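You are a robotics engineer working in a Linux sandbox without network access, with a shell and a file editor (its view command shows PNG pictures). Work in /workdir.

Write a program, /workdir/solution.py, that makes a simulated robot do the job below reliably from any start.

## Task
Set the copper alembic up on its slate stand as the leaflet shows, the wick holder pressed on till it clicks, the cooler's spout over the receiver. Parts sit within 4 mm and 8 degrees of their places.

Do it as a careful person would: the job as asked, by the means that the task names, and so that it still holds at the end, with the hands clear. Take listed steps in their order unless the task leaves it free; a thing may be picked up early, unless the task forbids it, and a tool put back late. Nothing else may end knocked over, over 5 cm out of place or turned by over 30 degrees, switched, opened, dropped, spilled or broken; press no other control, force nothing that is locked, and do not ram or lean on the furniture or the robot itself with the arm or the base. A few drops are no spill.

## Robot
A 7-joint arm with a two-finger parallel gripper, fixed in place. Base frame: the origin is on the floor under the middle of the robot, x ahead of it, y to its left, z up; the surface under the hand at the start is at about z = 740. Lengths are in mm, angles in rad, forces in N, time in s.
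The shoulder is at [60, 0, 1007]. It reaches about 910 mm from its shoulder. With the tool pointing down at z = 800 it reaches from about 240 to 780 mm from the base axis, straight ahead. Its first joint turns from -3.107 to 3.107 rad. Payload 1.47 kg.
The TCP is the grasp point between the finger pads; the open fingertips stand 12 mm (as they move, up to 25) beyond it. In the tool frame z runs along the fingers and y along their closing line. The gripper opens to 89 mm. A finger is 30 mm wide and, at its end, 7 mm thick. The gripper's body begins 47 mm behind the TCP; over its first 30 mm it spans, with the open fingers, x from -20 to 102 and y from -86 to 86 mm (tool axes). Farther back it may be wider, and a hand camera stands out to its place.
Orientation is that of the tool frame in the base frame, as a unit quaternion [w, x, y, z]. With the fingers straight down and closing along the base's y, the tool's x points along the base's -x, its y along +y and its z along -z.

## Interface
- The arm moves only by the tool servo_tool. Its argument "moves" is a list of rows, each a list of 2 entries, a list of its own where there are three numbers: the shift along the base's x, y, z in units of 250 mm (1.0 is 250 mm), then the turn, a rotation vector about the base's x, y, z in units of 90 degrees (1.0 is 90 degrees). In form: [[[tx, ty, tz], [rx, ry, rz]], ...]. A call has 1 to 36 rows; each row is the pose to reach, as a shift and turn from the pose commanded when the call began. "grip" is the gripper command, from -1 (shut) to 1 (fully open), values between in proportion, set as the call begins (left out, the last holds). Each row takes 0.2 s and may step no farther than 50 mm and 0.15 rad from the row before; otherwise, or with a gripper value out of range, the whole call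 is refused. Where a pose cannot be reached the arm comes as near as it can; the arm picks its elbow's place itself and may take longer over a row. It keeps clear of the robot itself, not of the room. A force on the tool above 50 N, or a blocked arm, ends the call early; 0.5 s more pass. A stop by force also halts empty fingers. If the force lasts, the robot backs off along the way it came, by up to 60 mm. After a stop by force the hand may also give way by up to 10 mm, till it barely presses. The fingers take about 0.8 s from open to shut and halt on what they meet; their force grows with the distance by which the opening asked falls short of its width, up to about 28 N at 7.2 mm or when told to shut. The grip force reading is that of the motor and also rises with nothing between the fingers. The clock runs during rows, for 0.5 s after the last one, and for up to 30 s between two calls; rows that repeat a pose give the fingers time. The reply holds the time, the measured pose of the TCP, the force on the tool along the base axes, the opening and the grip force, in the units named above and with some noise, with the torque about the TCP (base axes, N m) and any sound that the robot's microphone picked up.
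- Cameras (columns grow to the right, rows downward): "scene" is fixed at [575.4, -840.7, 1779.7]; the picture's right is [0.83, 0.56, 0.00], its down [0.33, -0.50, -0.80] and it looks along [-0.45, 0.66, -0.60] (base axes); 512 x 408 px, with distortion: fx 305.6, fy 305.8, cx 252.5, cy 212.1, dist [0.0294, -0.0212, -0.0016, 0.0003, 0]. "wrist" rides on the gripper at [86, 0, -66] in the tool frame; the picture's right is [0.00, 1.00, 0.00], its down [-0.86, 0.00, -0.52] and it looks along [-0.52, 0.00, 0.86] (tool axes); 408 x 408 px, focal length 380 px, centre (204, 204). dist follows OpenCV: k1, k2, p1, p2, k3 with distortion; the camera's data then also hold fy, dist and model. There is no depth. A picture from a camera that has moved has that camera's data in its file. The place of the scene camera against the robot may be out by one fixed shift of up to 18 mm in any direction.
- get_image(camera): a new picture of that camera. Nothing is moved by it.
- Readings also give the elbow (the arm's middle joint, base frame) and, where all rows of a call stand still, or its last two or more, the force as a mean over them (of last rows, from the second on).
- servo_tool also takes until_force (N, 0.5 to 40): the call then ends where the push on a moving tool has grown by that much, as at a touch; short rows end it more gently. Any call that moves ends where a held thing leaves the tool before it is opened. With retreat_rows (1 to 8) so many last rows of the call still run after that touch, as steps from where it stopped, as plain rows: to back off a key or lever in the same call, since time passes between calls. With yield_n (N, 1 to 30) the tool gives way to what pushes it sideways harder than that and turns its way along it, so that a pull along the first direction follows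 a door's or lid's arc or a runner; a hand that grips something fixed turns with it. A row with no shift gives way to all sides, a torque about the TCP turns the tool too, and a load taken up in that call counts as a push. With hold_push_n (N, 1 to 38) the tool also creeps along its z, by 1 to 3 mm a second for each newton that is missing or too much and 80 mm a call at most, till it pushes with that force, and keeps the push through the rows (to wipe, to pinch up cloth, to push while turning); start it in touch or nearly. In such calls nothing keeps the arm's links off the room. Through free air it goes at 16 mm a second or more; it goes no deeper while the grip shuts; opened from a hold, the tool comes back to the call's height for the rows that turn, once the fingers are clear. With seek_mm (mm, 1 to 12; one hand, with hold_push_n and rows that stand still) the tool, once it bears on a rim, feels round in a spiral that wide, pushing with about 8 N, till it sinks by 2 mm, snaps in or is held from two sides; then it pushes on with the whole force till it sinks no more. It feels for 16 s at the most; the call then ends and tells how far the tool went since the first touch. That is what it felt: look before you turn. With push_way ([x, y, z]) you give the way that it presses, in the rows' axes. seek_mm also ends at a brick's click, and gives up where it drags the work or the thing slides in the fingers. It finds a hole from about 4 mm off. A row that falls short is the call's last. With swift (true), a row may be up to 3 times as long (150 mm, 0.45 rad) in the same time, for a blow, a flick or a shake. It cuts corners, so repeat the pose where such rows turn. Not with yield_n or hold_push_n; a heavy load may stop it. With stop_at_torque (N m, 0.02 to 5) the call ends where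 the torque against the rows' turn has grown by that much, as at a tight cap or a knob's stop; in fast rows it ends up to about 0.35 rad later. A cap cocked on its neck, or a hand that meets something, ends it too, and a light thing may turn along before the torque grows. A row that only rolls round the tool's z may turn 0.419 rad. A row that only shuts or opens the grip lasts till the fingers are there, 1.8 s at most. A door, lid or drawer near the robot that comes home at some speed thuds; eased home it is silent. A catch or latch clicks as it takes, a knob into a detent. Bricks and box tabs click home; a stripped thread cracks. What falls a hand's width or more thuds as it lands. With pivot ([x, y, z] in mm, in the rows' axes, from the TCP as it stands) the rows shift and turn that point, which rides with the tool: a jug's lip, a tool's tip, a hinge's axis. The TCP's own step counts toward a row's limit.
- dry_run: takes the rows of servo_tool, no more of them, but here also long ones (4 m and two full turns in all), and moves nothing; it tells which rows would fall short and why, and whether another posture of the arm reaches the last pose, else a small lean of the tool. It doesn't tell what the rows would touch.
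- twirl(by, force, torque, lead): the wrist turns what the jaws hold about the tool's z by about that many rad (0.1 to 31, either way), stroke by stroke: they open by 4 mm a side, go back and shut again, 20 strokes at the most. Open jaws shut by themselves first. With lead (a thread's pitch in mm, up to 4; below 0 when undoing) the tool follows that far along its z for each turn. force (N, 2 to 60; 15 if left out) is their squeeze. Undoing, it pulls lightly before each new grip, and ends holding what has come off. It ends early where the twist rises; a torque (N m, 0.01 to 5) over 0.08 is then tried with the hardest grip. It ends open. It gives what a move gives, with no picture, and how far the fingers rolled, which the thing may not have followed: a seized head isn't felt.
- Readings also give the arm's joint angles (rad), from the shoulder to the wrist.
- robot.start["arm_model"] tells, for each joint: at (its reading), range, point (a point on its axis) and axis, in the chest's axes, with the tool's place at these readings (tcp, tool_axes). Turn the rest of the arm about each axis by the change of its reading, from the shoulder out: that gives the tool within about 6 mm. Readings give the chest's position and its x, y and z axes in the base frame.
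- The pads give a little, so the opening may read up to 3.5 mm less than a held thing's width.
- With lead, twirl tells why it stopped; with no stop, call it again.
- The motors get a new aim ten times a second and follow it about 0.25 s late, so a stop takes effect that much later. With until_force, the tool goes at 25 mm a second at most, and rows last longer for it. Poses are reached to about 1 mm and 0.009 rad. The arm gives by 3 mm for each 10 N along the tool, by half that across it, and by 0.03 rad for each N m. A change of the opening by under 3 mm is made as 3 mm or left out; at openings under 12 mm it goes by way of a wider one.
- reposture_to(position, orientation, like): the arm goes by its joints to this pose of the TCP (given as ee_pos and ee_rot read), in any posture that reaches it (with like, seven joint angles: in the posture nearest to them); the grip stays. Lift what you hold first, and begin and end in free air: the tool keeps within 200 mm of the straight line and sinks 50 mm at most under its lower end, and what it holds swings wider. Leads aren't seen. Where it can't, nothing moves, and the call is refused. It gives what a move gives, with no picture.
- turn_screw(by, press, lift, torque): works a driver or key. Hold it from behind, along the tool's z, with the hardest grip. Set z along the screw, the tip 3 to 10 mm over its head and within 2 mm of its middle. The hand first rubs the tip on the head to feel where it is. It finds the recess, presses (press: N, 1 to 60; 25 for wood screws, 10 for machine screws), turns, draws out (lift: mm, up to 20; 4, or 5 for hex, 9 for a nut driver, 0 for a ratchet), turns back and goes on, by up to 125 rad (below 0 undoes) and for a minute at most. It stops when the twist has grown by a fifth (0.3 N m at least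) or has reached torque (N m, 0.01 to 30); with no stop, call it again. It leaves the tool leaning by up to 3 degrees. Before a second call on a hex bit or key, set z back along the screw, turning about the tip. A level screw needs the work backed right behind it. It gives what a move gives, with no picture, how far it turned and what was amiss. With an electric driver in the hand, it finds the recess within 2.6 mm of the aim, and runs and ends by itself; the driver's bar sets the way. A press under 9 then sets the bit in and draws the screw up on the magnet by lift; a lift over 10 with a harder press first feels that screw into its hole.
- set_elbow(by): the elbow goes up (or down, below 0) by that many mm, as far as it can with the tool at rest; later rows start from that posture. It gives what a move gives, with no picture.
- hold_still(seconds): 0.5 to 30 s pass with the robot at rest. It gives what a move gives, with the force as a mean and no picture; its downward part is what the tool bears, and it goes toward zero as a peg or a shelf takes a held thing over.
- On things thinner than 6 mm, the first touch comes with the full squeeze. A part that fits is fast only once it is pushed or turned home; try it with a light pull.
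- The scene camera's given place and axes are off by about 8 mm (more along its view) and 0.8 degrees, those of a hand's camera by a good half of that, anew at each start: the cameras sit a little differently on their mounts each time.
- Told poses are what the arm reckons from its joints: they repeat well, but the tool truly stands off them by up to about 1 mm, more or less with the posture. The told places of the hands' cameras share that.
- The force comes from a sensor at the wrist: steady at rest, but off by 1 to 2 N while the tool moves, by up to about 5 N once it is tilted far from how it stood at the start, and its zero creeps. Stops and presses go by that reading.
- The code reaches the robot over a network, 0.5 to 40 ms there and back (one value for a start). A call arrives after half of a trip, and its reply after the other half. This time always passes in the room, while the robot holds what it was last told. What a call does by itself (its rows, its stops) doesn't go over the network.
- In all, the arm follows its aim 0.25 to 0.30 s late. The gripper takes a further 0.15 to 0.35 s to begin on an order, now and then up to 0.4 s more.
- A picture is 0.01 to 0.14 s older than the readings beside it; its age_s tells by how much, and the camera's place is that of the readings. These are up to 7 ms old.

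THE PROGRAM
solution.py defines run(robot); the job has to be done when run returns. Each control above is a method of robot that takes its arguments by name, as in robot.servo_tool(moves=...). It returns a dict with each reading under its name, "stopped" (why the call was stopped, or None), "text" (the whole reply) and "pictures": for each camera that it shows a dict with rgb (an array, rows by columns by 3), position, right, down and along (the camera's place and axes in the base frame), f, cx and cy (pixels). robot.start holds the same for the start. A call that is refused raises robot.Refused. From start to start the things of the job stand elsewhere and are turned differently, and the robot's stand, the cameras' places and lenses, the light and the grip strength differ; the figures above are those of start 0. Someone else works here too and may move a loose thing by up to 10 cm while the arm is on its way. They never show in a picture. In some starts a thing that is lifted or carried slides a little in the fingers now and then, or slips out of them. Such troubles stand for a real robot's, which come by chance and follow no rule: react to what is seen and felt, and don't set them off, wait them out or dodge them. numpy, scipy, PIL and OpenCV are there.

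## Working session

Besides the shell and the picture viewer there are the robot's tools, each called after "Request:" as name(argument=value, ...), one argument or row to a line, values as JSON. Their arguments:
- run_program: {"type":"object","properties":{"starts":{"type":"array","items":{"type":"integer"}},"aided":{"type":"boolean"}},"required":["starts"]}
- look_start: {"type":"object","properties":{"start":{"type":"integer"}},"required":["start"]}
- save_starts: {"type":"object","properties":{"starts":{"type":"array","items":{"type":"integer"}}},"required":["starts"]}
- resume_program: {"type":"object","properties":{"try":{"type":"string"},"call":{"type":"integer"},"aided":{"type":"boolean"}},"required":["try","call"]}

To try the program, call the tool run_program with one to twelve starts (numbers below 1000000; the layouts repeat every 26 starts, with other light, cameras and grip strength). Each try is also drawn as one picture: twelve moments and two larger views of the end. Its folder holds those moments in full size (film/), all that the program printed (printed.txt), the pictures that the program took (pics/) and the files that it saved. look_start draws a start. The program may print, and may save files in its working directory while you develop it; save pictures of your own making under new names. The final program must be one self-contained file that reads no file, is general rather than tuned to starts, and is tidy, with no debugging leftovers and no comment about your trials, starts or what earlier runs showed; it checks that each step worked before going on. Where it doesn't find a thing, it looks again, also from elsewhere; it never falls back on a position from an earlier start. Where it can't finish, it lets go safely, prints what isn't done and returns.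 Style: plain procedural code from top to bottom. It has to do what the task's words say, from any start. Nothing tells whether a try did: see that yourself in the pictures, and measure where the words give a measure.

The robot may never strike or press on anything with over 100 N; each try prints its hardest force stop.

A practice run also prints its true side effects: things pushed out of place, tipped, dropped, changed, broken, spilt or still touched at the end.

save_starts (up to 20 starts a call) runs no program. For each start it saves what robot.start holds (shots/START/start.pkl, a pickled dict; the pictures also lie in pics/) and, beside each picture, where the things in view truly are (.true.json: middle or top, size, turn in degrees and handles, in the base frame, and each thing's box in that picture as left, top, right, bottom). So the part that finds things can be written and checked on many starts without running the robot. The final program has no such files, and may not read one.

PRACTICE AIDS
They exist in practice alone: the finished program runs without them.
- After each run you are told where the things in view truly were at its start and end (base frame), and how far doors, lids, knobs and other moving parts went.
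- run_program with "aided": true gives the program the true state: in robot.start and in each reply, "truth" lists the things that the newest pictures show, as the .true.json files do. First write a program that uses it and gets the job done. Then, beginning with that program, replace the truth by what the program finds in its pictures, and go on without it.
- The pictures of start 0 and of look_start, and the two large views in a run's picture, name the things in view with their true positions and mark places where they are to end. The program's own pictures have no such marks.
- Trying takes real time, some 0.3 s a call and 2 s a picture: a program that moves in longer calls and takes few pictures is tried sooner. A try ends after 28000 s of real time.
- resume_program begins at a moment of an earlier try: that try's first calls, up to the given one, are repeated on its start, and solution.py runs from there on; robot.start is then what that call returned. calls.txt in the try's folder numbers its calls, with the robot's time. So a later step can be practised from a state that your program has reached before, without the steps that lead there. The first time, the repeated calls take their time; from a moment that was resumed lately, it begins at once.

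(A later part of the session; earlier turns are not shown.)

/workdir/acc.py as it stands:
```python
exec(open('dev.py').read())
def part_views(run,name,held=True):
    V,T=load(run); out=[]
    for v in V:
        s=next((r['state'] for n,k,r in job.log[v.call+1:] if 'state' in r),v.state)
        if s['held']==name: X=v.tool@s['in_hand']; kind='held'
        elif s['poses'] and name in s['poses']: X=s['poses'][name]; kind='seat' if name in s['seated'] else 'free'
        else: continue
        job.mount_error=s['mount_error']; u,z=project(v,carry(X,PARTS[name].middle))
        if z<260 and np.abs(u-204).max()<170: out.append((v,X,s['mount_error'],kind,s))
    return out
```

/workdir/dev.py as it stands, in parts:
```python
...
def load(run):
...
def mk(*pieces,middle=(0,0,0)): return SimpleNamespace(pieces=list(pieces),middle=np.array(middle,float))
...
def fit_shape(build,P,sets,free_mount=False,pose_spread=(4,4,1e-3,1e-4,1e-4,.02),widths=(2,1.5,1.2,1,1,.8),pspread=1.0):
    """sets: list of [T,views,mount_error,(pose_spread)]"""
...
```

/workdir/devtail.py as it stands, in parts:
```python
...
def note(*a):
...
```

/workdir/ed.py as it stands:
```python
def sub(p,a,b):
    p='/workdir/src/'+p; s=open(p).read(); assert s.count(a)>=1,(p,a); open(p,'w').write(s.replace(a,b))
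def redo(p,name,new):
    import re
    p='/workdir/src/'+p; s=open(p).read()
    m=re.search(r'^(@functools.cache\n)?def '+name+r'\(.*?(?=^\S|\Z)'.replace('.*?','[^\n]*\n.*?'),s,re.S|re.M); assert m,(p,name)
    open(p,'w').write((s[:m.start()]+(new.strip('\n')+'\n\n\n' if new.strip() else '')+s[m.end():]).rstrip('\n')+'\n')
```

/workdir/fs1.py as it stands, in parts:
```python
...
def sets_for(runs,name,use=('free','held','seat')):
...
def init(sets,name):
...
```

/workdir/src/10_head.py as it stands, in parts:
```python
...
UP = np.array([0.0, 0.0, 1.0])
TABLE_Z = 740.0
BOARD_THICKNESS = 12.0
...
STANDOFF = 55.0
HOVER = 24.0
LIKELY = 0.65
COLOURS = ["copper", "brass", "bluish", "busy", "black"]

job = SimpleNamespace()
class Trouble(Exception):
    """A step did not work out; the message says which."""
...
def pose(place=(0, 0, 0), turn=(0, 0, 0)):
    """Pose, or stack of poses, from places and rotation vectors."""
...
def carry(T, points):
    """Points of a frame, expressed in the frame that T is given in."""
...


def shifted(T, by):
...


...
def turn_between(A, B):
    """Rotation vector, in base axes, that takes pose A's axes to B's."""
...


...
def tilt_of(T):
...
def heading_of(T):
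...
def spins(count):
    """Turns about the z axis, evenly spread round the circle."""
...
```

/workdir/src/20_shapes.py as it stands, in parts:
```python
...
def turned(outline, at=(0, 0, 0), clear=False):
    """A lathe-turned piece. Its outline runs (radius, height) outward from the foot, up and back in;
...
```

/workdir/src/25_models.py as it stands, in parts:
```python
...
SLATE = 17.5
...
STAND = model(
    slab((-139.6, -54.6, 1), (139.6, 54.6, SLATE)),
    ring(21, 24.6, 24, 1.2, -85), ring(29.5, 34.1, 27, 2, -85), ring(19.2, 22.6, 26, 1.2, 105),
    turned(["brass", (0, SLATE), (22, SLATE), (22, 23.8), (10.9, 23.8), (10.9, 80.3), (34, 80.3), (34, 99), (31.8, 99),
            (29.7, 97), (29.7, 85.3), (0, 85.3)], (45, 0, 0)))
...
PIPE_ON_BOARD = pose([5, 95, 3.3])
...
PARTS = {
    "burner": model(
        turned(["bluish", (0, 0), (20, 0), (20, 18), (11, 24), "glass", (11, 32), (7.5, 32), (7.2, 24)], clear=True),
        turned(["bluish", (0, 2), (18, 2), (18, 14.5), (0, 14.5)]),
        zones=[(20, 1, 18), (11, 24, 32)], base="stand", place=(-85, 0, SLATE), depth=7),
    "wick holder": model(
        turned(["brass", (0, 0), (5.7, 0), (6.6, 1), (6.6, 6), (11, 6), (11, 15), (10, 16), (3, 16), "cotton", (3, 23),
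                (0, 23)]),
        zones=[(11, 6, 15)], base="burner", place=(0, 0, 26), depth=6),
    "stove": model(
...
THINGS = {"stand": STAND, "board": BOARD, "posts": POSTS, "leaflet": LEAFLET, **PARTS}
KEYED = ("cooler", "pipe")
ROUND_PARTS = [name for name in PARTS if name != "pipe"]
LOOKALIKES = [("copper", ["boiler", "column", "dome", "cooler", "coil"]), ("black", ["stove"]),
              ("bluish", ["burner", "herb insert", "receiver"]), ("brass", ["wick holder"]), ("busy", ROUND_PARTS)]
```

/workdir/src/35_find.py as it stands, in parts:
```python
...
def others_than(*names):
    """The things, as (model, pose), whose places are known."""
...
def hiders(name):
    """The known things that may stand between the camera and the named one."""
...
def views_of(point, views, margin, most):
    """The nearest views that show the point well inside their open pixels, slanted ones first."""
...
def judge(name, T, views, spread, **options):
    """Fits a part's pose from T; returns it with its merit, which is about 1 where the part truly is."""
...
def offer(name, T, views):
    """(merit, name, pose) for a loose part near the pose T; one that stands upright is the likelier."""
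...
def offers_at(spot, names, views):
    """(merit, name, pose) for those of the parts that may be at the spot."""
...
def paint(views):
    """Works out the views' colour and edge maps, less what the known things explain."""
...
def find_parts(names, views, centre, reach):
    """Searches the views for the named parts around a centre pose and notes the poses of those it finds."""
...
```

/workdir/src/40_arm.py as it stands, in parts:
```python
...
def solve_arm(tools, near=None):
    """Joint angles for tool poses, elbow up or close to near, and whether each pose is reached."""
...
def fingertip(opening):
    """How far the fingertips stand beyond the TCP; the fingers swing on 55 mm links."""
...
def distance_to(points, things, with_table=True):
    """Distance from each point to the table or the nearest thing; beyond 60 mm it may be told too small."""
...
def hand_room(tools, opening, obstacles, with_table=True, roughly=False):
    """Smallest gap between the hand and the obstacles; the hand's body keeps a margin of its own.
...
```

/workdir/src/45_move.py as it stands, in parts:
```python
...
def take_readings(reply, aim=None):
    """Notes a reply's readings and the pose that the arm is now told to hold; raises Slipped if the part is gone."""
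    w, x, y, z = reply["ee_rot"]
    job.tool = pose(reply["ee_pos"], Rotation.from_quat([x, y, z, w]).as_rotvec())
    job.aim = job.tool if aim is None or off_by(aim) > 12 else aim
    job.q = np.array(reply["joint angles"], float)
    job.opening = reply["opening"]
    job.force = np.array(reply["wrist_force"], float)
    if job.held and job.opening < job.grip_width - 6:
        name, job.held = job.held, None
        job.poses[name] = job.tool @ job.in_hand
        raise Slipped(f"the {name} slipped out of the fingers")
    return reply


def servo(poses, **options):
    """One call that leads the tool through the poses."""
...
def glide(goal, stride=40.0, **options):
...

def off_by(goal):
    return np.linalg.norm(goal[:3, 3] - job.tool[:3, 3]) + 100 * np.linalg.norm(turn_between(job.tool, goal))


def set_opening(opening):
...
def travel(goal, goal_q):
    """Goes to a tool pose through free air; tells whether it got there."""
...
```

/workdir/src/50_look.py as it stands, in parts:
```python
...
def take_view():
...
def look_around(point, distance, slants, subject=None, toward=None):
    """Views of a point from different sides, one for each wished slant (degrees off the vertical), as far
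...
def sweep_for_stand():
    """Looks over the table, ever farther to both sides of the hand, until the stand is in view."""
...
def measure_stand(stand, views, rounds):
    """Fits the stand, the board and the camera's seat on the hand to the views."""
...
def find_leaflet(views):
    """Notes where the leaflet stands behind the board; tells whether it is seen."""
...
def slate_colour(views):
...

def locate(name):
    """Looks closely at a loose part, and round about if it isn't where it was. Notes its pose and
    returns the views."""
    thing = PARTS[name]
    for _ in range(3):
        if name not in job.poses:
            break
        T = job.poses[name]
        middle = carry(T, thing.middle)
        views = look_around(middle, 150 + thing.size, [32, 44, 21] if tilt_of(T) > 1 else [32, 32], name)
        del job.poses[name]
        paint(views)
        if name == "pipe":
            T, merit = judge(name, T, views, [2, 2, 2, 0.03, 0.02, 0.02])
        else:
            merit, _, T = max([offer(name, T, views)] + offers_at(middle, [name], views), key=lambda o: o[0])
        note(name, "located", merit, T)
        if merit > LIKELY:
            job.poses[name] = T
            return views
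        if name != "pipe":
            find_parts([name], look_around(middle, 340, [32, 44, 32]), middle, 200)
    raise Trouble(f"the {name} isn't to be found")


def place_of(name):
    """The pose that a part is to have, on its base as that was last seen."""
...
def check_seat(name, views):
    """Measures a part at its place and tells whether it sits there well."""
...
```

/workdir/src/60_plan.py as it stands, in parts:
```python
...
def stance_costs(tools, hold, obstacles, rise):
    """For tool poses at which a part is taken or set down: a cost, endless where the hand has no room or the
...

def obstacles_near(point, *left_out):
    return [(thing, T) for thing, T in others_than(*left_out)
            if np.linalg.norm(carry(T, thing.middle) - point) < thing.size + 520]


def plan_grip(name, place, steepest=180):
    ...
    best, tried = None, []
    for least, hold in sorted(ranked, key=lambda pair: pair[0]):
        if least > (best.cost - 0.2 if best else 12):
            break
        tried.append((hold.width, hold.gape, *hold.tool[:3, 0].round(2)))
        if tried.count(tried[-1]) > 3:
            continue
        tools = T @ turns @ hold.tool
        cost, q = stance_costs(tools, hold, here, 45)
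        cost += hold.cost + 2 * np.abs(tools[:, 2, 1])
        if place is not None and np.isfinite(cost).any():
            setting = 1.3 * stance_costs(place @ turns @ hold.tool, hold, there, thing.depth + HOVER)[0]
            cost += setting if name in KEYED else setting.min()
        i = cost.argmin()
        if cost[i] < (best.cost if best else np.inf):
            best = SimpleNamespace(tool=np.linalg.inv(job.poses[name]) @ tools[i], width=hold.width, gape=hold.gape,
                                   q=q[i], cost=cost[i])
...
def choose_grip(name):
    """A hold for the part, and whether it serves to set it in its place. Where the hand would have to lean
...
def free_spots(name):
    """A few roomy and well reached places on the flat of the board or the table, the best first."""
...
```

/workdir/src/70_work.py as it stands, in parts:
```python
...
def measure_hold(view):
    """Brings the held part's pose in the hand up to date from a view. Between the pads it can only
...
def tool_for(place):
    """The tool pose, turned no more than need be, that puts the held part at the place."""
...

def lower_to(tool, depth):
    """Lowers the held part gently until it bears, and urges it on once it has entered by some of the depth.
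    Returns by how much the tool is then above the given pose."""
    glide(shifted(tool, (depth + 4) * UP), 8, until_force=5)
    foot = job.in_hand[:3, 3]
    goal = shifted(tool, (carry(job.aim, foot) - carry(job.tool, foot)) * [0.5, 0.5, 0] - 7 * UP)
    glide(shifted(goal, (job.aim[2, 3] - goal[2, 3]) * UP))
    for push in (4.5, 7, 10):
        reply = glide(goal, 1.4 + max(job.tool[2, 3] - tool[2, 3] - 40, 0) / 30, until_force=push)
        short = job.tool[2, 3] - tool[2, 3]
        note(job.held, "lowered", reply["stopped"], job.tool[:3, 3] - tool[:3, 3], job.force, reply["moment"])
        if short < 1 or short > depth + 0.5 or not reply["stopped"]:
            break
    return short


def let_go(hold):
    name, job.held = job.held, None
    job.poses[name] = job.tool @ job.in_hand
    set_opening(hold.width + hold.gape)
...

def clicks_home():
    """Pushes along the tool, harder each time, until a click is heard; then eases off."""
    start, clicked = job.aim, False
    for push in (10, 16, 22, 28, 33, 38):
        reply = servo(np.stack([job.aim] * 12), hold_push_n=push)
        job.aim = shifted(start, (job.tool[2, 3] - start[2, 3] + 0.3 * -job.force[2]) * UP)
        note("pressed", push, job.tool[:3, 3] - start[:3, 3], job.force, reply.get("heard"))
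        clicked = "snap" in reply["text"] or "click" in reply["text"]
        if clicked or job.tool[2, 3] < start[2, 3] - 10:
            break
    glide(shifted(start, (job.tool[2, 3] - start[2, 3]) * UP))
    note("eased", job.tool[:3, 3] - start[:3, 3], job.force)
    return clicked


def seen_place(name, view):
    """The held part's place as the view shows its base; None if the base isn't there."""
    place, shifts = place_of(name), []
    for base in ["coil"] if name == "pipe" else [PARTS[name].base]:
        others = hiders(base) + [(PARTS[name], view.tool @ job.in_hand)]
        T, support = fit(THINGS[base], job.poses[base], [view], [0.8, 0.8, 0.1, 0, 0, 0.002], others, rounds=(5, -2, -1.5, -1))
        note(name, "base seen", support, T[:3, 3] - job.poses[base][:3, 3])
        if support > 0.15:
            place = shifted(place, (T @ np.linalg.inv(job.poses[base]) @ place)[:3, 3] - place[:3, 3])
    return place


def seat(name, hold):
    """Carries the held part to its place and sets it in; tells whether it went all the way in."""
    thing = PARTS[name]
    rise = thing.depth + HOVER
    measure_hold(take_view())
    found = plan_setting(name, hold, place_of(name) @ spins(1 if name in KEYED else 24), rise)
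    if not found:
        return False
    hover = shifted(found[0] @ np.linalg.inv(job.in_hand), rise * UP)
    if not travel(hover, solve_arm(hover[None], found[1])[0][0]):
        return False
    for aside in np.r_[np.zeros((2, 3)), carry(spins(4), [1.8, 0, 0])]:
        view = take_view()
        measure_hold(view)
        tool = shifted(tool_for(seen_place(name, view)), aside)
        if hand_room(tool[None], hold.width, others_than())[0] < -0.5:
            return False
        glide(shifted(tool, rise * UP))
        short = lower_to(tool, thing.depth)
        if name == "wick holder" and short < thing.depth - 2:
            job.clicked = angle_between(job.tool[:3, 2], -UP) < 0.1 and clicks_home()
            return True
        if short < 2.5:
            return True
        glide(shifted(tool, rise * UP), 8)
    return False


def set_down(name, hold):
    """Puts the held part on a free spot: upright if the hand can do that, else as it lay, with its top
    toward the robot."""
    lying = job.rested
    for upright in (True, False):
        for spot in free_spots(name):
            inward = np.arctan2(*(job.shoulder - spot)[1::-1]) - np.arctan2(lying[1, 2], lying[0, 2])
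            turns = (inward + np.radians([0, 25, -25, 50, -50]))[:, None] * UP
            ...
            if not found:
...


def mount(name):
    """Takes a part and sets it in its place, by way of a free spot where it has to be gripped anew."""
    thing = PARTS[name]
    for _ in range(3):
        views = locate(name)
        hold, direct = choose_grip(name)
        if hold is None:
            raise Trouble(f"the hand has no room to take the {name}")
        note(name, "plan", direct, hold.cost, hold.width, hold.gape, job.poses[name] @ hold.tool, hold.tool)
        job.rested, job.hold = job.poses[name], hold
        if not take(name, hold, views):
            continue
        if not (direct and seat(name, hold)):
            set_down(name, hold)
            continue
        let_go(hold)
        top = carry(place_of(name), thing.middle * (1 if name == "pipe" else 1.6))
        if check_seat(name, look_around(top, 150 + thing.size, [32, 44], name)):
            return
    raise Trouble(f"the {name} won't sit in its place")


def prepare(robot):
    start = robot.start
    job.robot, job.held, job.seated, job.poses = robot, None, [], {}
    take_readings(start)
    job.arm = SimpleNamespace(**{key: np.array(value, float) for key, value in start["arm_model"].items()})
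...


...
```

View /workdir/v/a.png

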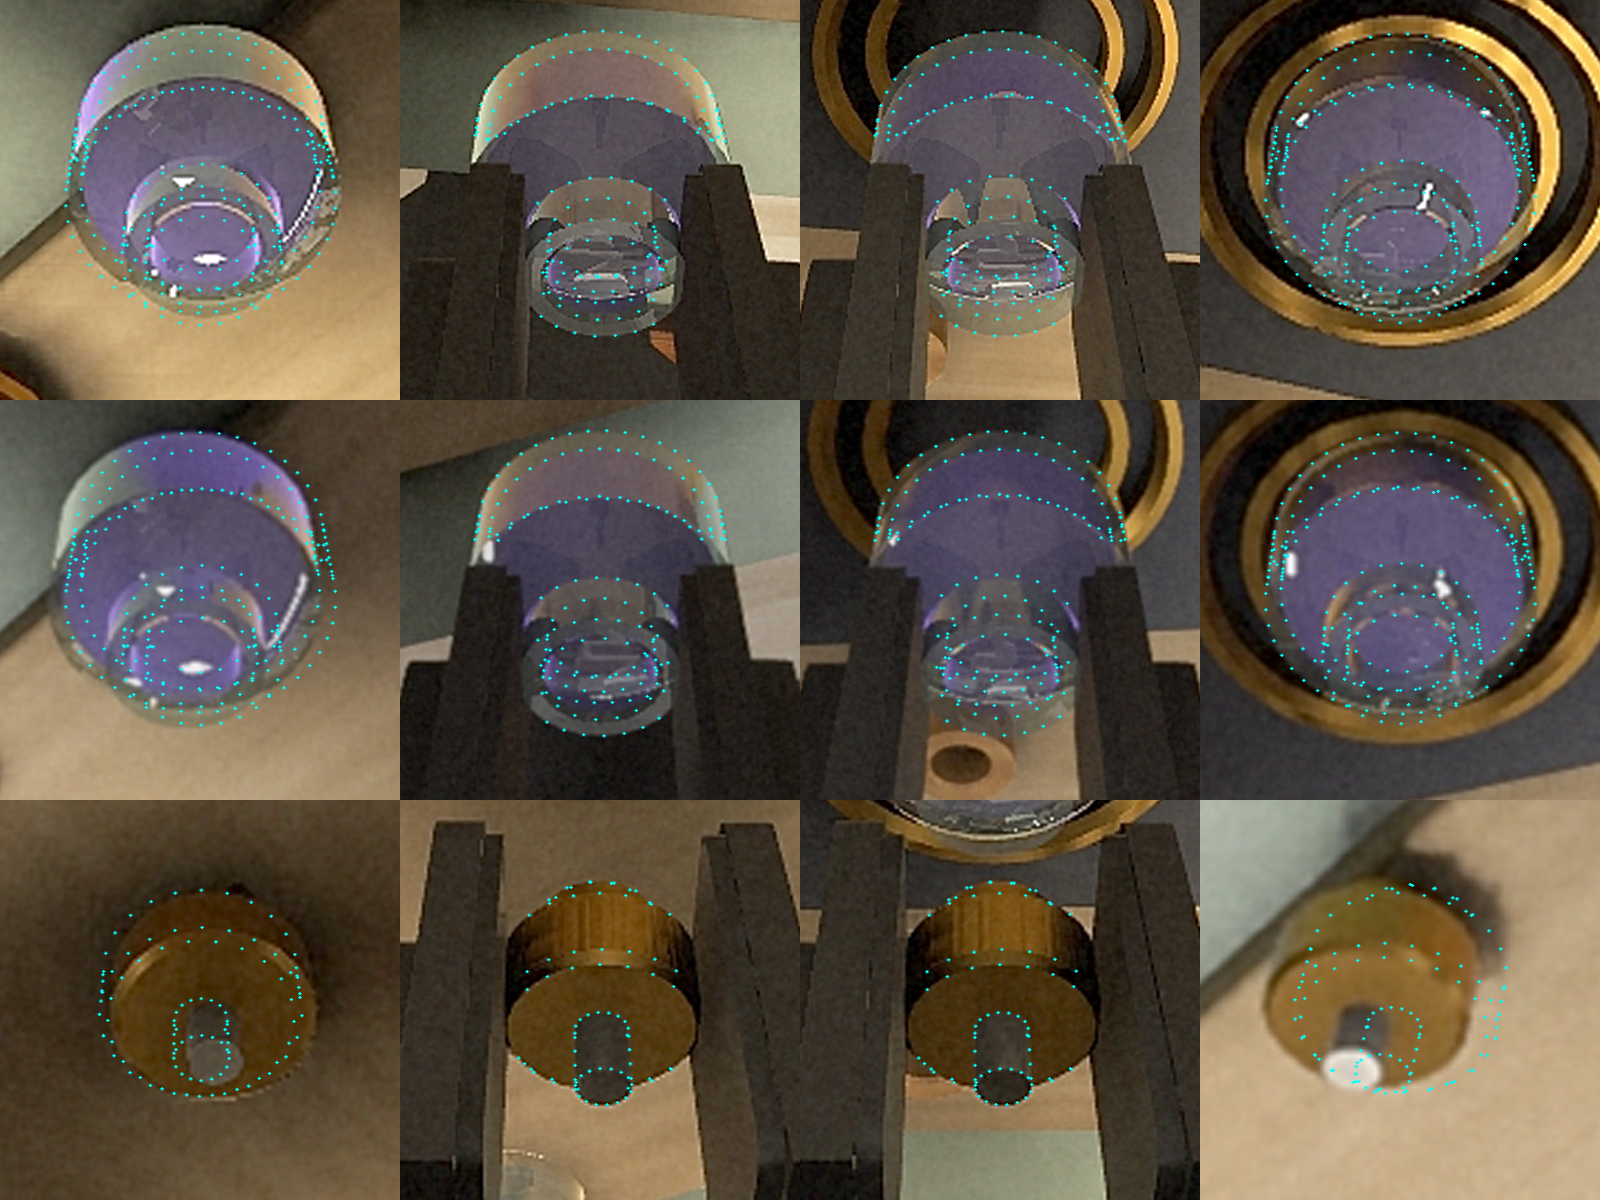

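```bash
cd /workdir && export OMP_NUM_THREADS=1 && python3 - <<'P'
s=open('acc.py').read()
s=s.replace("    V,T=load(run); out=[]\n","    V,T=load(run); out=[]; fix=job.mount; job.mount=np.eye(4)\n")
s=s.replace("job.mount_error=s['mount_error']; u,z","job.mount_error=me=fix@s['mount_error']; u,z").replace("out.append((v,X,s['mount_error'],kind,s))","out.append((v,X,me,kind,s))")
open('acc.py','w').write(s)
P
python3 - <<'P'
exec(open('fs1.py').read())
runs=('012_start0','012_start25','012_start9')
def burner(R,h,r,hn,H,ri,rl,hl,rb,hb): return mk(turned(["bluish",(0,0),(R,0),(R,h),(r,hn),"glass",(r,H),(ri,H),(rb,hb)],clear=True),turned(["bluish",(0,2),(rl,2),(rl,hl),(0,hl)]))
S=init(sets_for(runs,'burner'),'burner'); P=fit_shape(burner,dict(R=20,h=18,r=11,hn=24,H=32,ri=7.5,rl=18,hl=14.5,rb=7.2,hb=24),S)
def holder(rp,h0,R,h1,r,h2,rw,H): return mk(turned(["brass",(0,0),(rp-1,0),(rp,1),(rp,h0),(R,h0),(R,h1),(r,h2),(rw,h2),"cotton",(rw,H),(0,H)]))
S=init(sets_for(runs,'wick holder'),'wick holder'); P=fit_shape(holder,dict(rp=6.6,h0=6,R=11,h1=15,r=10,h2=16,rw=3,H=23),S)
P
```

```text
burner [42, 44, 47] 0.4 [-0.08 -0.21  0.28] 752.0 0.0
burner [52] 0.37 [-0.41 -0.48 -1.11] 796.5 0.5
burner [54] 0.34 [-0.09 -0.13 -0.16] 799.1 1.8
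burner [95, 97, 119, 127, 135, 143, 151] 0.34 [-0.17 -0.36 -0.05] 769.7 0.4
burner [50, 52, 55] 0.36 [ 0.18 -0.08  0.22] 752.5 0.0
burner [60] 0.36 [-0.34 -0.09 -0.45] 798.0 0.6
burner [62] 0.32 [ 0.29 -0.11  0.22] 799.5 2.3
burner [105, 107, 124] 0.36 [-0.89 -0.85 -1.05] 770.8 0.2
burner [42, 44, 47] 0.37 [0.23 0.13 0.54] 751.4 0.0
burner [52] 0.32 [-0.48 -0.39 -1.15] 795.9 0.6
burner [54] 0.33 [-0.01  0.03  0.05] 797.9 1.7
burner [64, 66, 82] 0.37 [-0.85 -0.78  0.87] 769.2 0.7
support 0.358 {'R': 19.99, 'h': 17.51, 'r': 11.09, 'hn': 23.47, 'H': 31.41, 'ri': 7.72, 'rl': 17.98, 'hl': 14.17, 'rb': 7.47, 'hb': 23.68}
wick holder [101, 105, 110] 0.46 [-0.42 -0.3  -0.02] 751.7 0.0
wick holder [115] 0.43 [-0.65 -0.35  0.31] 796.7 0.1
wick holder [119] 0.45 [-0.32 -0.69  0.18] 824.8 0.1
wick holder [50, 52, 55, 60, 111, 113, 116] 0.46 [0.11 0.18 0.11] 752.4 0.0
wick holder [121] 0.44 [-0.25 -0.17  0.61] 797.5 0.1
wick holder [124] 0.45 [-0.26 -0.22  0.41] 825.9 0.3
wick holder [68, 70, 73] 0.45 [0.47 0.21 0.36] 751.2 0.0
wick holder [78] 0.45 [-0.14 -0.16  0.46] 794.7 0.2
wick holder [82] 0.47 [-0.45 -0.32  0.26] 825.2 0.1
support 0.461 {'rp': 7.06, 'h0': 6.82, 'R': 10.92, 'h1': 14.74, 'r': 9.98, 'h2': 16.01, 'rw': 2.86, 'H': 22.92}
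```

```bash
cd /workdir && export OMP_NUM_THREADS=1 && python3 - <<'P'
from ed import *
sub('25_models.py','(5.7, 0), (6.6, 1), (6.6, 6), (11, 6),','(6, 0), (7, 1), (7, 6.5), (11, 6.5),')
sub('25_models.py','zones=[(11, 6, 15)], base="burner", place=(0, 0, 26), depth=6)','zones=[(11, 6.5, 15)], base="burner", place=(0, 0, 25.5), depth=6.5)')
sub('25_models.py','(7.5, 32), (7.2, 24)]','(7.7, 32), (7.5, 24)]')
sub('25_models.py','KEYED = ("cooler", "pipe")\n','KEYED = ("cooler", "pipe")\nCOVERS = {"burner": "stove", "wick holder": "stove", "herb insert": "dome"}\n')
sub('45_move.py','''    job.force = np.array(reply["wrist_force"], float)
''','''    job.force = np.array(reply["wrist_force"], float)
    heard = reply["text"].partition("heard:")[2].partition("\\n")[0]
    job.clicked |= "snap" in heard or "click" in heard
''')
sub('45_move.py','''def off_by(goal):''','''def bear_down(force, **options):
    """Pushes straight down for a few seconds, with so much more force than the free hand reads."""
    push = float(np.clip(force + job.tare[2], 1, 38))
    reply = servo(np.stack([job.aim] * 11), hold_push_n=push, push_way=[0, 0, -1], **options)
    job.aim = shifted(job.tool, -GIVE * (job.force - job.tare))
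    return reply


def ease_off():
    glide(shifted(job.aim, (job.tool[2, 3] - job.aim[2, 3]) * UP))


def off_by(goal):''')
sub('10_head.py','LIKELY = 0.65\n','GIVE = np.array([0.15, 0.15, 0.3])\nLIKELY = 0.65\n')
sub('60_plan.py','cost, q = stance_costs(tools, hold, here, 45)','cost, q = stance_costs(tools, hold, here, lift_for(name))')
sub('60_plan.py','def obstacles_near(','''def lift_for(name):
    """How far a part is lifted straight up when it is taken: clear of its socket, too, if it is in that."""
    return PARTS[name].depth + HOVER if distance_to(job.poses[name][:3, 3], [(STAND, job.poses["stand"])]) < 0 or \\
        job.poses[name][2, 3] > job.table + 70 else 45


def obstacles_near(''')
redo('60_plan.py','lift_for','''
def lift_for(name):
    """How far a part is lifted when it is taken: out of its socket, if it may be in one."""
    raised = job.poses[name][2, 3] > job.poses["stand"][2, 3] + SLATE - 4
    return max(45, raised * (PARTS[name].depth + HOVER))
''')

redo('70_work.py','take','''
def still_there(name, views):
    """Measures a loose part once more, with the hand before it; tells whether it is where it was seen."""
    thing, T, view = PARTS[name], job.poses[name], take_view()
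    lean = 0.03 if tilt_of(T) > 0.5 else 0
    spread = np.array([1.5, 1.5, 1, lean, lean, 0.02 * (name in KEYED)])
    T = fit(thing, T, views + [view], spread, hiders(name), axes=T[:3, :3], rounds=(-2, -1.5, -1))[0]
    support = fit(thing, T, [view], spread / 2, hiders(name), axes=T[:3, :3], rounds=(-2, -1.5))[1]
    elsewhere = fit(thing, T, [view], [8, 8, 0, 0, 0, 0], hiders(name), rounds=(36, 14, 5, -2, -1.5))[1]
    note(name, "before the grip", support, elsewhere, T)
    job.poses[name] = T
    return support > max(0.17, elsewhere - 0.06)


def take(name, hold, views):
    """Grips a part as planned and lifts it; tells whether it is in the hand."""
    standoff = job.poses[name] @ hold.tool @ pose(-STANDOFF * UP)
    if not travel(standoff, solve_arm(standoff[None], hold.q)[0][0]):
        return False
    set_opening(hold.width + hold.gape)
    if not still_there(name, views):
        search_near(name)
        return False
    tool, lift = job.poses[name] @ hold.tool, lift_for(name)
    glide(tool @ pose(-35 * UP), 10, until_force=6)
    reply = glide(tool, 4, until_force=6)
    if reply["stopped"] or off_by(tool) > 2:
        note(name, "at the grip", reply["stopped"], off_by(tool), job.force)
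    if off_by(tool) < 3:
        set_opening(hold.width - 12)
        note(name, "gripped", job.opening, hold.width, job.force)
        if hold.width - 5 < job.opening < hold.width + 2:
            job.held, job.hold, job.rested = name, hold, job.poses.pop(name)
            job.grip_width, job.last_down = job.opening, UP @ job.tool[:3, :3]
            job.in_hand = np.linalg.inv(job.tool) @ job.rested
            job.in_hand[1, 3] = np.linalg.inv(hold.tool)[1, 3]
            servo(np.stack([shifted(job.aim, up * UP) for up in np.r_[2, 5, np.linspace(10, lift, 6)]]))
            return True
        set_opening(hold.width + hold.gape)
    glide(job.aim @ pose(-STANDOFF * UP), 12)
    return False
''')
redo('70_work.py','lower_to','''
def lower_to(tool, depth):
    """Lowers the hand gently until it bears, and lets the rim guide the part in over the given depth.
    Returns by how much the tool is then above the given pose."""
    job.tare = job.force
    glide(shifted(tool, (depth + 5) * UP), 8, until_force=4)
    goal = shifted(tool, (job.aim - job.tool)[:3] @ job.in_hand[:, 3] * [0.5, 0.5, 0] - 7 * UP)
    glide(shifted(goal, (job.aim[2, 3] - goal[2, 3]) * UP))
    reply = glide(goal, 1.5, until_force=3.5)
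    short = job.tool[2, 3] - tool[2, 3]
    note(job.held, "lowered", bool(reply["stopped"]), job.tool[:3, 3] - tool[:3, 3], job.force, job.tare)
    while 1 < short < depth + 1.5 and depth:
        reply = bear_down(5, yield_n=1)
        sunk, short = short + tool[2, 3] - job.tool[2, 3], job.tool[2, 3] - tool[2, 3]
        note(job.held, "bore", job.tool[:3, 3] - tool[:3, 3], np.degrees(turn_between(tool, job.tool)), job.force)
        if sunk < 0.7:
            break
    return short
''')
redo('70_work.py','let_go','''
def let_go():
    ease_off()
    name, job.held = job.held, None
    job.poses[name] = job.tool @ job.in_hand
    set_opening(job.hold.width + job.hold.gape)
    servo(np.stack([job.aim @ pose(-back * UP) for back in (3, 7, 12, 20, 30, 42, STANDOFF)]))
''')
redo('70_work.py','clicks_home','''
def press_till_click():
    """Pushes down, harder each time, until the click is heard or the hand sinks without one."""
    start = job.tool
    for push in (10, 16, 22, 28, 33, 38):
        if job.clicked or job.tool[2, 3] < start[2, 3] - 6:
            break
        bear_down(push)
        note("pressed", push, job.tool[:3, 3] - start[:3, 3], job.force)


def press_with_fingertips():
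    """Presses the wick holder home by its collar, a fingertip on each side of the wick."""
    holder, straddle = place_of("wick holder"), SimpleNamespace(width=10, gape=0)
    tools = holder @ spins(24) @ pose((16 + fingertip(straddle.width)) * UP, [0, np.pi, 0])
    cost, q = stance_costs(tools, straddle, others_than("wick holder"), 35)
    best = (cost + 0.03 * np.abs(q - job.q).sum(1)).argmin()
    above = shifted(tools[best], 35 * UP)
    if np.isfinite(cost[best]) and travel(above, solve_arm(above[None], q[best])[0][0]):
        set_opening(straddle.width)
        job.tare = job.force
        glide(shifted(tools[best], -5 * UP), 2, until_force=3.5)
        note("fingertips", job.tool[:3, 3] - tools[best][:3, 3])
        if job.tool[2, 3] < tools[best][2, 3] + 6:
            press_till_click()
        glide(above, 8)
''')
redo('70_work.py','seen_place','''
def seen_place(name, view):
    """The held part's place as the view shows its base."""
    place, base = place_of(name), PARTS[name].base
    others = hiders(base) + [(PARTS[name], view.tool @ job.in_hand)]
    T, support = fit(THINGS[base], job.poses[base], [view], [0.8, 0.8, 0.1, 0, 0, 0.002], others, rounds=(5, -2, -1.5, -1))
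    note(name, "base seen", support, T[:3, 3] - job.poses[base][:3, 3])
    if support < 0.15:
        return place
    return shifted(place, (T @ np.linalg.inv(job.poses[base]) @ place)[:3, 3] - place[:3, 3])
''')
redo('70_work.py','seat','''
def seat(name):
    """Carries the held part to its place and sets it in; tells whether it went all the way in."""
    thing = PARTS[name]
    rise = thing.depth + HOVER
    measure_hold(take_view())
    if not hover_over(place_of(name) @ spins(1 if name in KEYED else 24), rise):
        return False
    for aside in np.r_[np.zeros((2, 3)), carry(spins(4), [2.2, 0, 0])]:
        view = take_view()
        measure_hold(view)
        tool = shifted(tool_for(seen_place(name, view)), aside)
        if hand_room(tool[None], job.hold.width, others_than())[0] < -0.5:
            note(name, "no room")
            return False
        glide(shifted(tool, rise * UP))
        job.clicked = False
        short = lower_to(tool, thing.depth)
        if name == "wick holder" and short < thing.depth - 1.5:
            press_till_click()
            return True
        if short < np.clip(0.35 * thing.depth, 2.5, 6):
            return True
        ease_off()
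        glide(shifted(job.aim, (tool[2, 3] + rise - job.aim[2, 3]) * UP), 8)
        job.aim = job.tool
    return False
''')
sub('70_work.py','def seat(name):','''def hover_over(places, rise):
    """Carries the held part to so far above that one of the places which suits the hand best; tells whether
    there is one."""
    tools = places @ np.linalg.inv(job.in_hand)
    cost, q = stance_costs(tools, job.hold, others_than(), rise)
    cost += 0.03 * np.abs(q - job.q).sum(1)
    for i in np.argsort(cost)[:min(3, np.isfinite(cost).sum())]:
        hover = shifted(tools[i], rise * UP)
        if travel(hover, solve_arm(hover[None], q[i])[0][0]):
            job.target = places[i]
            return True
    return False


def seat(name):''')
redo('60_plan.py','plan_setting','')
redo('70_work.py','set_down','''
def set_down():
    """Puts the held part on a free spot: upright if the hand can do that, else as it lay, with its top
    toward the robot; failing that, where it was taken from."""
    thing, lying, spots = PARTS[job.held], job.rested, free_spots(job.held)
    choices = [pose(spot) @ spins(24) for spot in spots]
    for spot in spots:
        inward = np.arctan2(*(job.shoulder - spot)[1::-1]) - np.arctan2(lying[1, 2], lying[0, 2])
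        turns = (inward + np.radians([0, 25, -25, 50, -50]))[:, None] * UP
        places = pose(spot, turns) @ shifted(lying, -carry(lying, thing.middle))
        choices.append(shifted(places, (spot[2] - carry(places[0], thing.dots)[:, 2].min()) * UP))
    if any(hover_over(places, 45) for places in [lying[None]] * (job.held == "pipe") + choices + [lying[None]]):
        measure_hold(take_view())
        lower_to(tool_for(job.target), 0)
    else:
        glide(shifted(job.aim, (job.table - job.aim[2, 3]) * UP), 10, until_force=3.5)
    let_go()
''')
redo('70_work.py','mount','''
def mount(name):
    """Takes a part and sets it in its place, by way of a free spot where it has to be gripped anew."""
    thing = PARTS[name]
    for _ in range(4):
        views = locate(name)
        hold, direct = choose_grip(name)
        if hold is None:
            raise Trouble(f"the hand has no room to take the {name}")
        note(name, "plan", direct, hold.cost, hold.width, hold.gape, job.poses[name] @ hold.tool, hold.tool)
        if not take(name, hold, views):
            continue
        if not (direct and seat(name)):
            set_down()
            continue
        let_go()
        if name == "wick holder" and not job.clicked:
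            press_with_fingertips()
        top = carry(place_of(name), thing.middle * (1 if name == "pipe" else 1.6))
        if check_seat(name, look_around(top, 150 + thing.size, [32, 44], name)):
            return
    raise Trouble(f"the {name} won't sit in its place")
''')
sub('70_work.py','''    job.robot, job.held, job.seated, job.poses = robot, None, [], {}
''','''    job.robot, job.held, job.clicked, job.seated, job.poses = robot, None, False, [], {}
''')
redo('70_work.py','run','''
def withdraw():
    """Puts down what the hand holds and takes the hand well above the table."""
    try:
        if job.held:
            set_down()
    except (Trouble, job.robot.Refused) as trouble:
        print(f"Trouble: {trouble}.")
    try:
        if "stand" in job.poses:
            look_around(carry(job.poses["stand"], [0, 0, 100]), 480, [21])
    except (Trouble, job.robot.Refused):
        glide(shifted(job.aim, 200 * UP), until_force=8)


def run(robot):
    prepare(robot)
    for _ in range(2):
        try:
            survey()
            for name in PARTS:
                if name not in job.seated:
                    mount(name)
            check_seats(views_of_still())
        except (Trouble, robot.Refused) as trouble:
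            print(f"Trouble: {trouble}.")
            note("TROUBLE", trouble)
        withdraw()
        if len(job.seated) == len(PARTS):
            print("The alembic is set up.")
            return
    print("Not in place: " + ", ".join(name for name in PARTS if name not in job.seated) + ".")
''')

redo('50_look.py','survey','''
def views_of_still():
    """Views of the stand and of all that is set up on it."""
    stand, tall = job.poses["stand"], "column" in job.seated
    views = look_around(carry(stand, [-60, 0, 30 + 110 * tall]), 230 + 110 * tall, [32, 21 + 23 * tall, 32])
    return views + look_around(carry(stand, [50, 0, 70 + 30 * tall]), 190 + 110 * tall, [32, 10 + 34 * tall, 44])


def survey():
    """Looks the whole table over: the stand, the leaflet, what is in its place already and the loose parts."""
    job.poses, job.table = {}, TABLE_Z + 230 + 75 * ("column" in job.seated)
    stand = sweep_for_stand()
    views = []
    for along in (330, 110, -110, -330):
        views += look_around(carry(stand, [along, 15, 15]), 400, [32, 32, 32])
    stand = measure_stand(stand, views, (14, 10, 6, 4, -2, -1.5))
    for along in (0, -150, 150):
        views += look_around(carry(stand, [along, 200, 30]), 560, [32], toward=heading_of(stand) - np.pi / 2)
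        if find_leaflet(views):
            break
    job.table = TABLE_Z + 140
    for name in job.seated:
        job.poses[name] = place_of(name)
    close = views_of_still()
    stand = measure_stand(stand, views + close, (6, -2, -1.5, -1.2, -1))
    job.table, job.slate_colour = stand[2, 3] - BOARD_THICKNESS, slate_colour(views)
    check_seats(views + close)
    if "pipe" not in job.seated:
        job.poses["pipe"] = fit(PARTS["pipe"], job.poses["posts"] @ PIPE_ON_BOARD, views, [2, 2, 1, 0.02, 0.01, 0.01])[0]
    find_parts([name for name in ROUND_PARTS if name not in job.poses], views, stand[:3, 3], 700)
    for along, behind in ((-400, 200), (400, 200), (-200, -130), (200, -130), (-450, -50), (450, -50), (0, 170)):
        missing = [name for name in ROUND_PARTS if name not in job.poses]
        if missing:
            point = carry(stand, [along, behind, 10])
            find_parts(missing, look_around(point, 360, [44, 32, 44]), point, 260)
    note("surveyed", job.seated, [name for name in THINGS if name not in job.poses])


def search_near(name):
    """Looks for a part round about where it was."""
    middle = carry(job.poses[name], PARTS[name].middle)
    find_parts([name], look_around(middle, 340, [32, 44, 32]), middle, 200)
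    note(name, "searched", job.poses.get(name))
''')
redo('50_look.py','locate','''
def locate(name):
    """Looks closely at a loose part, and round about if it isn't where it was. Notes its pose and
    returns the views."""
    thing = PARTS[name]
    for _ in range(3):
        if name not in job.poses:
            break
        known = job.poses[name]
        middle = carry(known, thing.middle)
        views = look_around(middle, 150 + thing.size, [32, 44, 21] if tilt_of(known) > 1 else [32, 32], name)
        del job.poses[name]
        paint(views)
        if name == "pipe":
            T, merit = judge(name, known, views, [2, 2, 2, 0.03, 0.02, 0.02])
        else:
            merit, _, T = max([offer(name, known, views)] + offers_at(middle, [name], views), key=lambda o: o[0])
        note(name, "located", merit, T)
        job.poses[name] = T if merit > LIKELY else known
        if merit > LIKELY:
            return views
        if name != "pipe":
            search_near(name)
    raise Trouble(f"the {name} isn't to be found")
''')
s=open('src/50_look.py').read()
s+='''

def check_seats(views):
    """Checks again the parts that were in their places; one that is shut in stays with its cover."""
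    earlier, job.seated = job.seated, []
    for name in PARTS:
        bases = {PARTS[name].base, "dome" if name == "pipe" else "stand"}
        if name not in earlier:
            continue
        if not bases <= {"stand", *job.seated}:
            del job.poses[name]
        elif COVERS.get(name) in earlier:
            job.seated.append(name)
        else:
            check_seat(name, views_of(carry(place_of(name), PARTS[name].middle), views, 20, 5))
    if any(cover in earlier and cover not in job.seated for cover in COVERS.values()):
        check_seats(views)
'''
open('src/50_look.py','w').write(s)
P
./build.sh; python3 - <<'P'
import ast,builtins
s=open('/workdir/solution.py').read(); t=ast.parse(s)
names={n.id for n in ast.walk(t) if isinstance(n,ast.Name) and isinstance(n.ctx,ast.Load)}
defs={n.id for n in ast.walk(t) if isinstance(n,ast.Name) and not isinstance(n.ctx,ast.Load)}|{n.name for n in ast.walk(t) if isinstance(n,(ast.FunctionDef,ast.ClassDef,ast.ExceptHandler))}|{n.arg for n in ast.walk(t) if isinstance(n,ast.arg)}|{(a.asname or a.name) for n in ast.walk(t) if isinstance(n,(ast.Import,ast.ImportFrom)) for a in n.names}
print(names-defs-set(dir(builtins)))
P
```

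```text
1826 solution.py
set()
```

Request:
run_program(
  starts=[0,9,25],
  aided=true,
)

```text
start 0: the program ran to its end; ended at 1061 s after 759 calls; force stops 0; side effects: none; picture: runs/014_start0/film.png
truly, at the start (base frame, mm): glass spirit burner middle [271.0, 270.0, 768.0], turned -122.0 degrees; slotted iron stove middle [150.0, 402.0, 784.0], turned -57.0 degrees; round copper boiler middle [202.0, 621.0, 793.0], turned -102.0 degrees; copper herb column middle [334.0, 222.0, 781.0], turned 41.0 degrees; packed herb insert middle [248.0, 472.0, 778.0], turned -10.0 degrees; copper onion dome middle [338.0, 542.0, 785.0], turned -136.0 degrees; blue banded receiver middle [406.0, 160.0, 777.0], turned -46.0 degrees; spouted copper cooler middle [607.0, 259.0, 789.0], turned 160.0 degrees; copper cooling coil middle [606.0, 106.0, 804.0], turned 87.0 degrees; swan neck pipe middle [474.0, 410.0, 817.0], turned -45.0 degrees; brass wick holder middle [537.0, 176.0, 763.0], turned 96.0 degrees; slate alembic stand middle [403.0, 347.0, 801.0], turned -45.0 degrees; alembic parts board middle [396.0, 340.0, 789.0], turned -45.0 degrees
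truly, at the end (base frame, mm): glass spirit burner middle [343.0, 406.0, 786.0], turned -115.0 degrees; slotted iron stove middle [150.0, 402.0, 784.0], turned -57.0 degrees; round copper boiler middle [202.0, 621.0, 793.0], turned -102.0 degrees; copper herb column middle [334.0, 222.0, 781.0], turned 41.0 degrees; packed herb insert middle [248.0, 472.0, 778.0], turned -10.0 degrees; copper onion dome middle [338.0, 542.0, 785.0], turned -136.0 degrees; blue banded receiver middle [406.0, 160.0, 777.0], turned -46.0 degrees; spouted copper cooler middle [606.0, 259.0, 789.0], turned 160.0 degrees; copper cooling coil middle [606.0, 106.0, 804.0], turned 87.0 degrees; swan neck pipe middle [474.0, 410.0, 817.0], turned -45.0 degrees
Trouble: the wick holder won't sit in its place.
Trouble: the wick holder won't sit in its place.
Not in place: wick holder, stove, boiler, column, herb insert, dome, receiver, cooler, coil, pipe.

start 9: the program ran to its end; ended at 1140 s after 818 calls; force stops 0; side effects: none; picture: runs/014_start9/film.png
truly, at the start (base frame, mm): glass spirit burner middle [439.0, 243.0, 768.0], turned 75.0 degrees; slotted iron stove middle [333.0, 373.0, 784.0], turned 110.0 degrees; round copper boiler middle [398.0, 552.0, 793.0], turned -71.0 degrees; copper herb column middle [541.0, 203.0, 781.0], turned 83.0 degrees; packed herb insert middle [579.0, 490.0, 778.0], turned -155.0 degrees; copper onion dome middle [254.0, 428.0, 785.0], turned -58.0 degrees; blue banded receiver middle [672.0, 85.0, 777.0], turned -145.0 degrees; spouted copper cooler middle [816.0, 209.0, 789.0], turned -110.0 degrees; copper cooling coil middle [767.0, 87.0, 804.0], turned -135.0 degrees; swan neck pipe middle [650.0, 375.0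, 817.0], turned -45.0 degrees; brass wick holder middle [427.0, 439.0, 763.0], turned -180.0 degrees; slate alembic stand middle [580.0, 311.0, 801.0], turned -45.0 degrees; alembic parts board middle [573.0, 304.0, 789.0], turned -45.0 degrees
truly, at the end (base frame, mm): slotted iron stove middle [519.0, 371.0, 802.0], turned 110.0 degrees; round copper boiler middle [519.0, 371.0, 869.0], turned -86.0 degrees; copper herb column middle [519.0, 371.0, 929.0], turned 97.0 degrees; packed herb insert middle [519.0, 371.0, 948.0], turned -169.0 degrees; copper onion dome middle [254.0, 428.0, 785.0], turned -58.0 degrees; blue banded receiver middle [672.0, 85.0, 777.0], turned -145.0 degrees; spouted copper cooler middle [817.0, 210.0, 789.0], turned -110.0 degrees; copper cooling coil middle [767.0, 87.0, 804.0], turned -135.0 degrees; swan neck pipe middle [650.0, 375.0, 817.0], turned -45.0 degrees
Trouble: the wick holder won't sit in its place.
Trouble: the hand has no room to take the herb insert.
Not in place: herb insert, dome, receiver, cooler, coil, pipe.

start 25: the program ran to its end; ended at 464 s after 319 calls; force stops 0; side effects: none; picture: runs/014_start25/film.png
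truly, at the start (base frame, mm): glass spirit burner middle [390.0, 227.0, 768.0], turned -47.0 degrees; slotted iron stove middle [268.0, 356.0, 784.0], turned -151.0 degrees; round copper boiler middle [325.0, 570.0, 793.0], turned -129.0 degrees; copper herb column middle [363.0, 443.0, 781.0], turned -45.0 degrees; packed herb insert middle [495.0, 458.0, 778.0], turned 103.0 degrees; blue banded receiver middle [518.0, 132.0, 777.0], turned 148.0 degrees; spouted copper cooler middle [736.0, 223.0, 789.0], turned -97.0 degrees; copper cooling coil middle [702.0, 56.0, 804.0], turned 75.0 degrees; swan neck pipe middle [580.0, 375.0, 817.0], turned -45.0 degrees
truly, at the end (base frame, mm): glass spirit burner middle [449.0, 371.0, 786.0], turned -40.0 degrees; slotted iron stove middle [268.0, 356.0, 784.0], turned -151.0 degrees; round copper boiler middle [325.0, 570.0, 793.0], turned -129.0 degrees; copper herb column middle [364.0, 442.0, 781.0], turned -45.0 degrees; packed herb insert middle [496.0, 458.0, 778.0], turned 103.0 degrees; copper onion dome middle [408.0, 513.0, 785.0], turned 138.0 degrees; blue banded receiver middle [518.0, 132.0, 777.0], turned 148.0 degrees; spouted copper cooler middle [736.0, 223.0, 789.0], turned -97.0 degrees; copper cooling coil middle [702.0, 56.0, 804.0], turned 75.0 degrees; swan neck pipe middle [580.0, 375.0, 817.0], turned -45.0 degrees; brass wick holder middle [374.0, 563.0, 763.0], turned 129.0 degrees
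Trouble: the wick holder slipped out of the fingers.
Trouble: the hand has no room to take the wick holder.
Not in place: wick holder, stove, boiler, column, herb insert, dome, receiver, cooler, coil, pipe.
```

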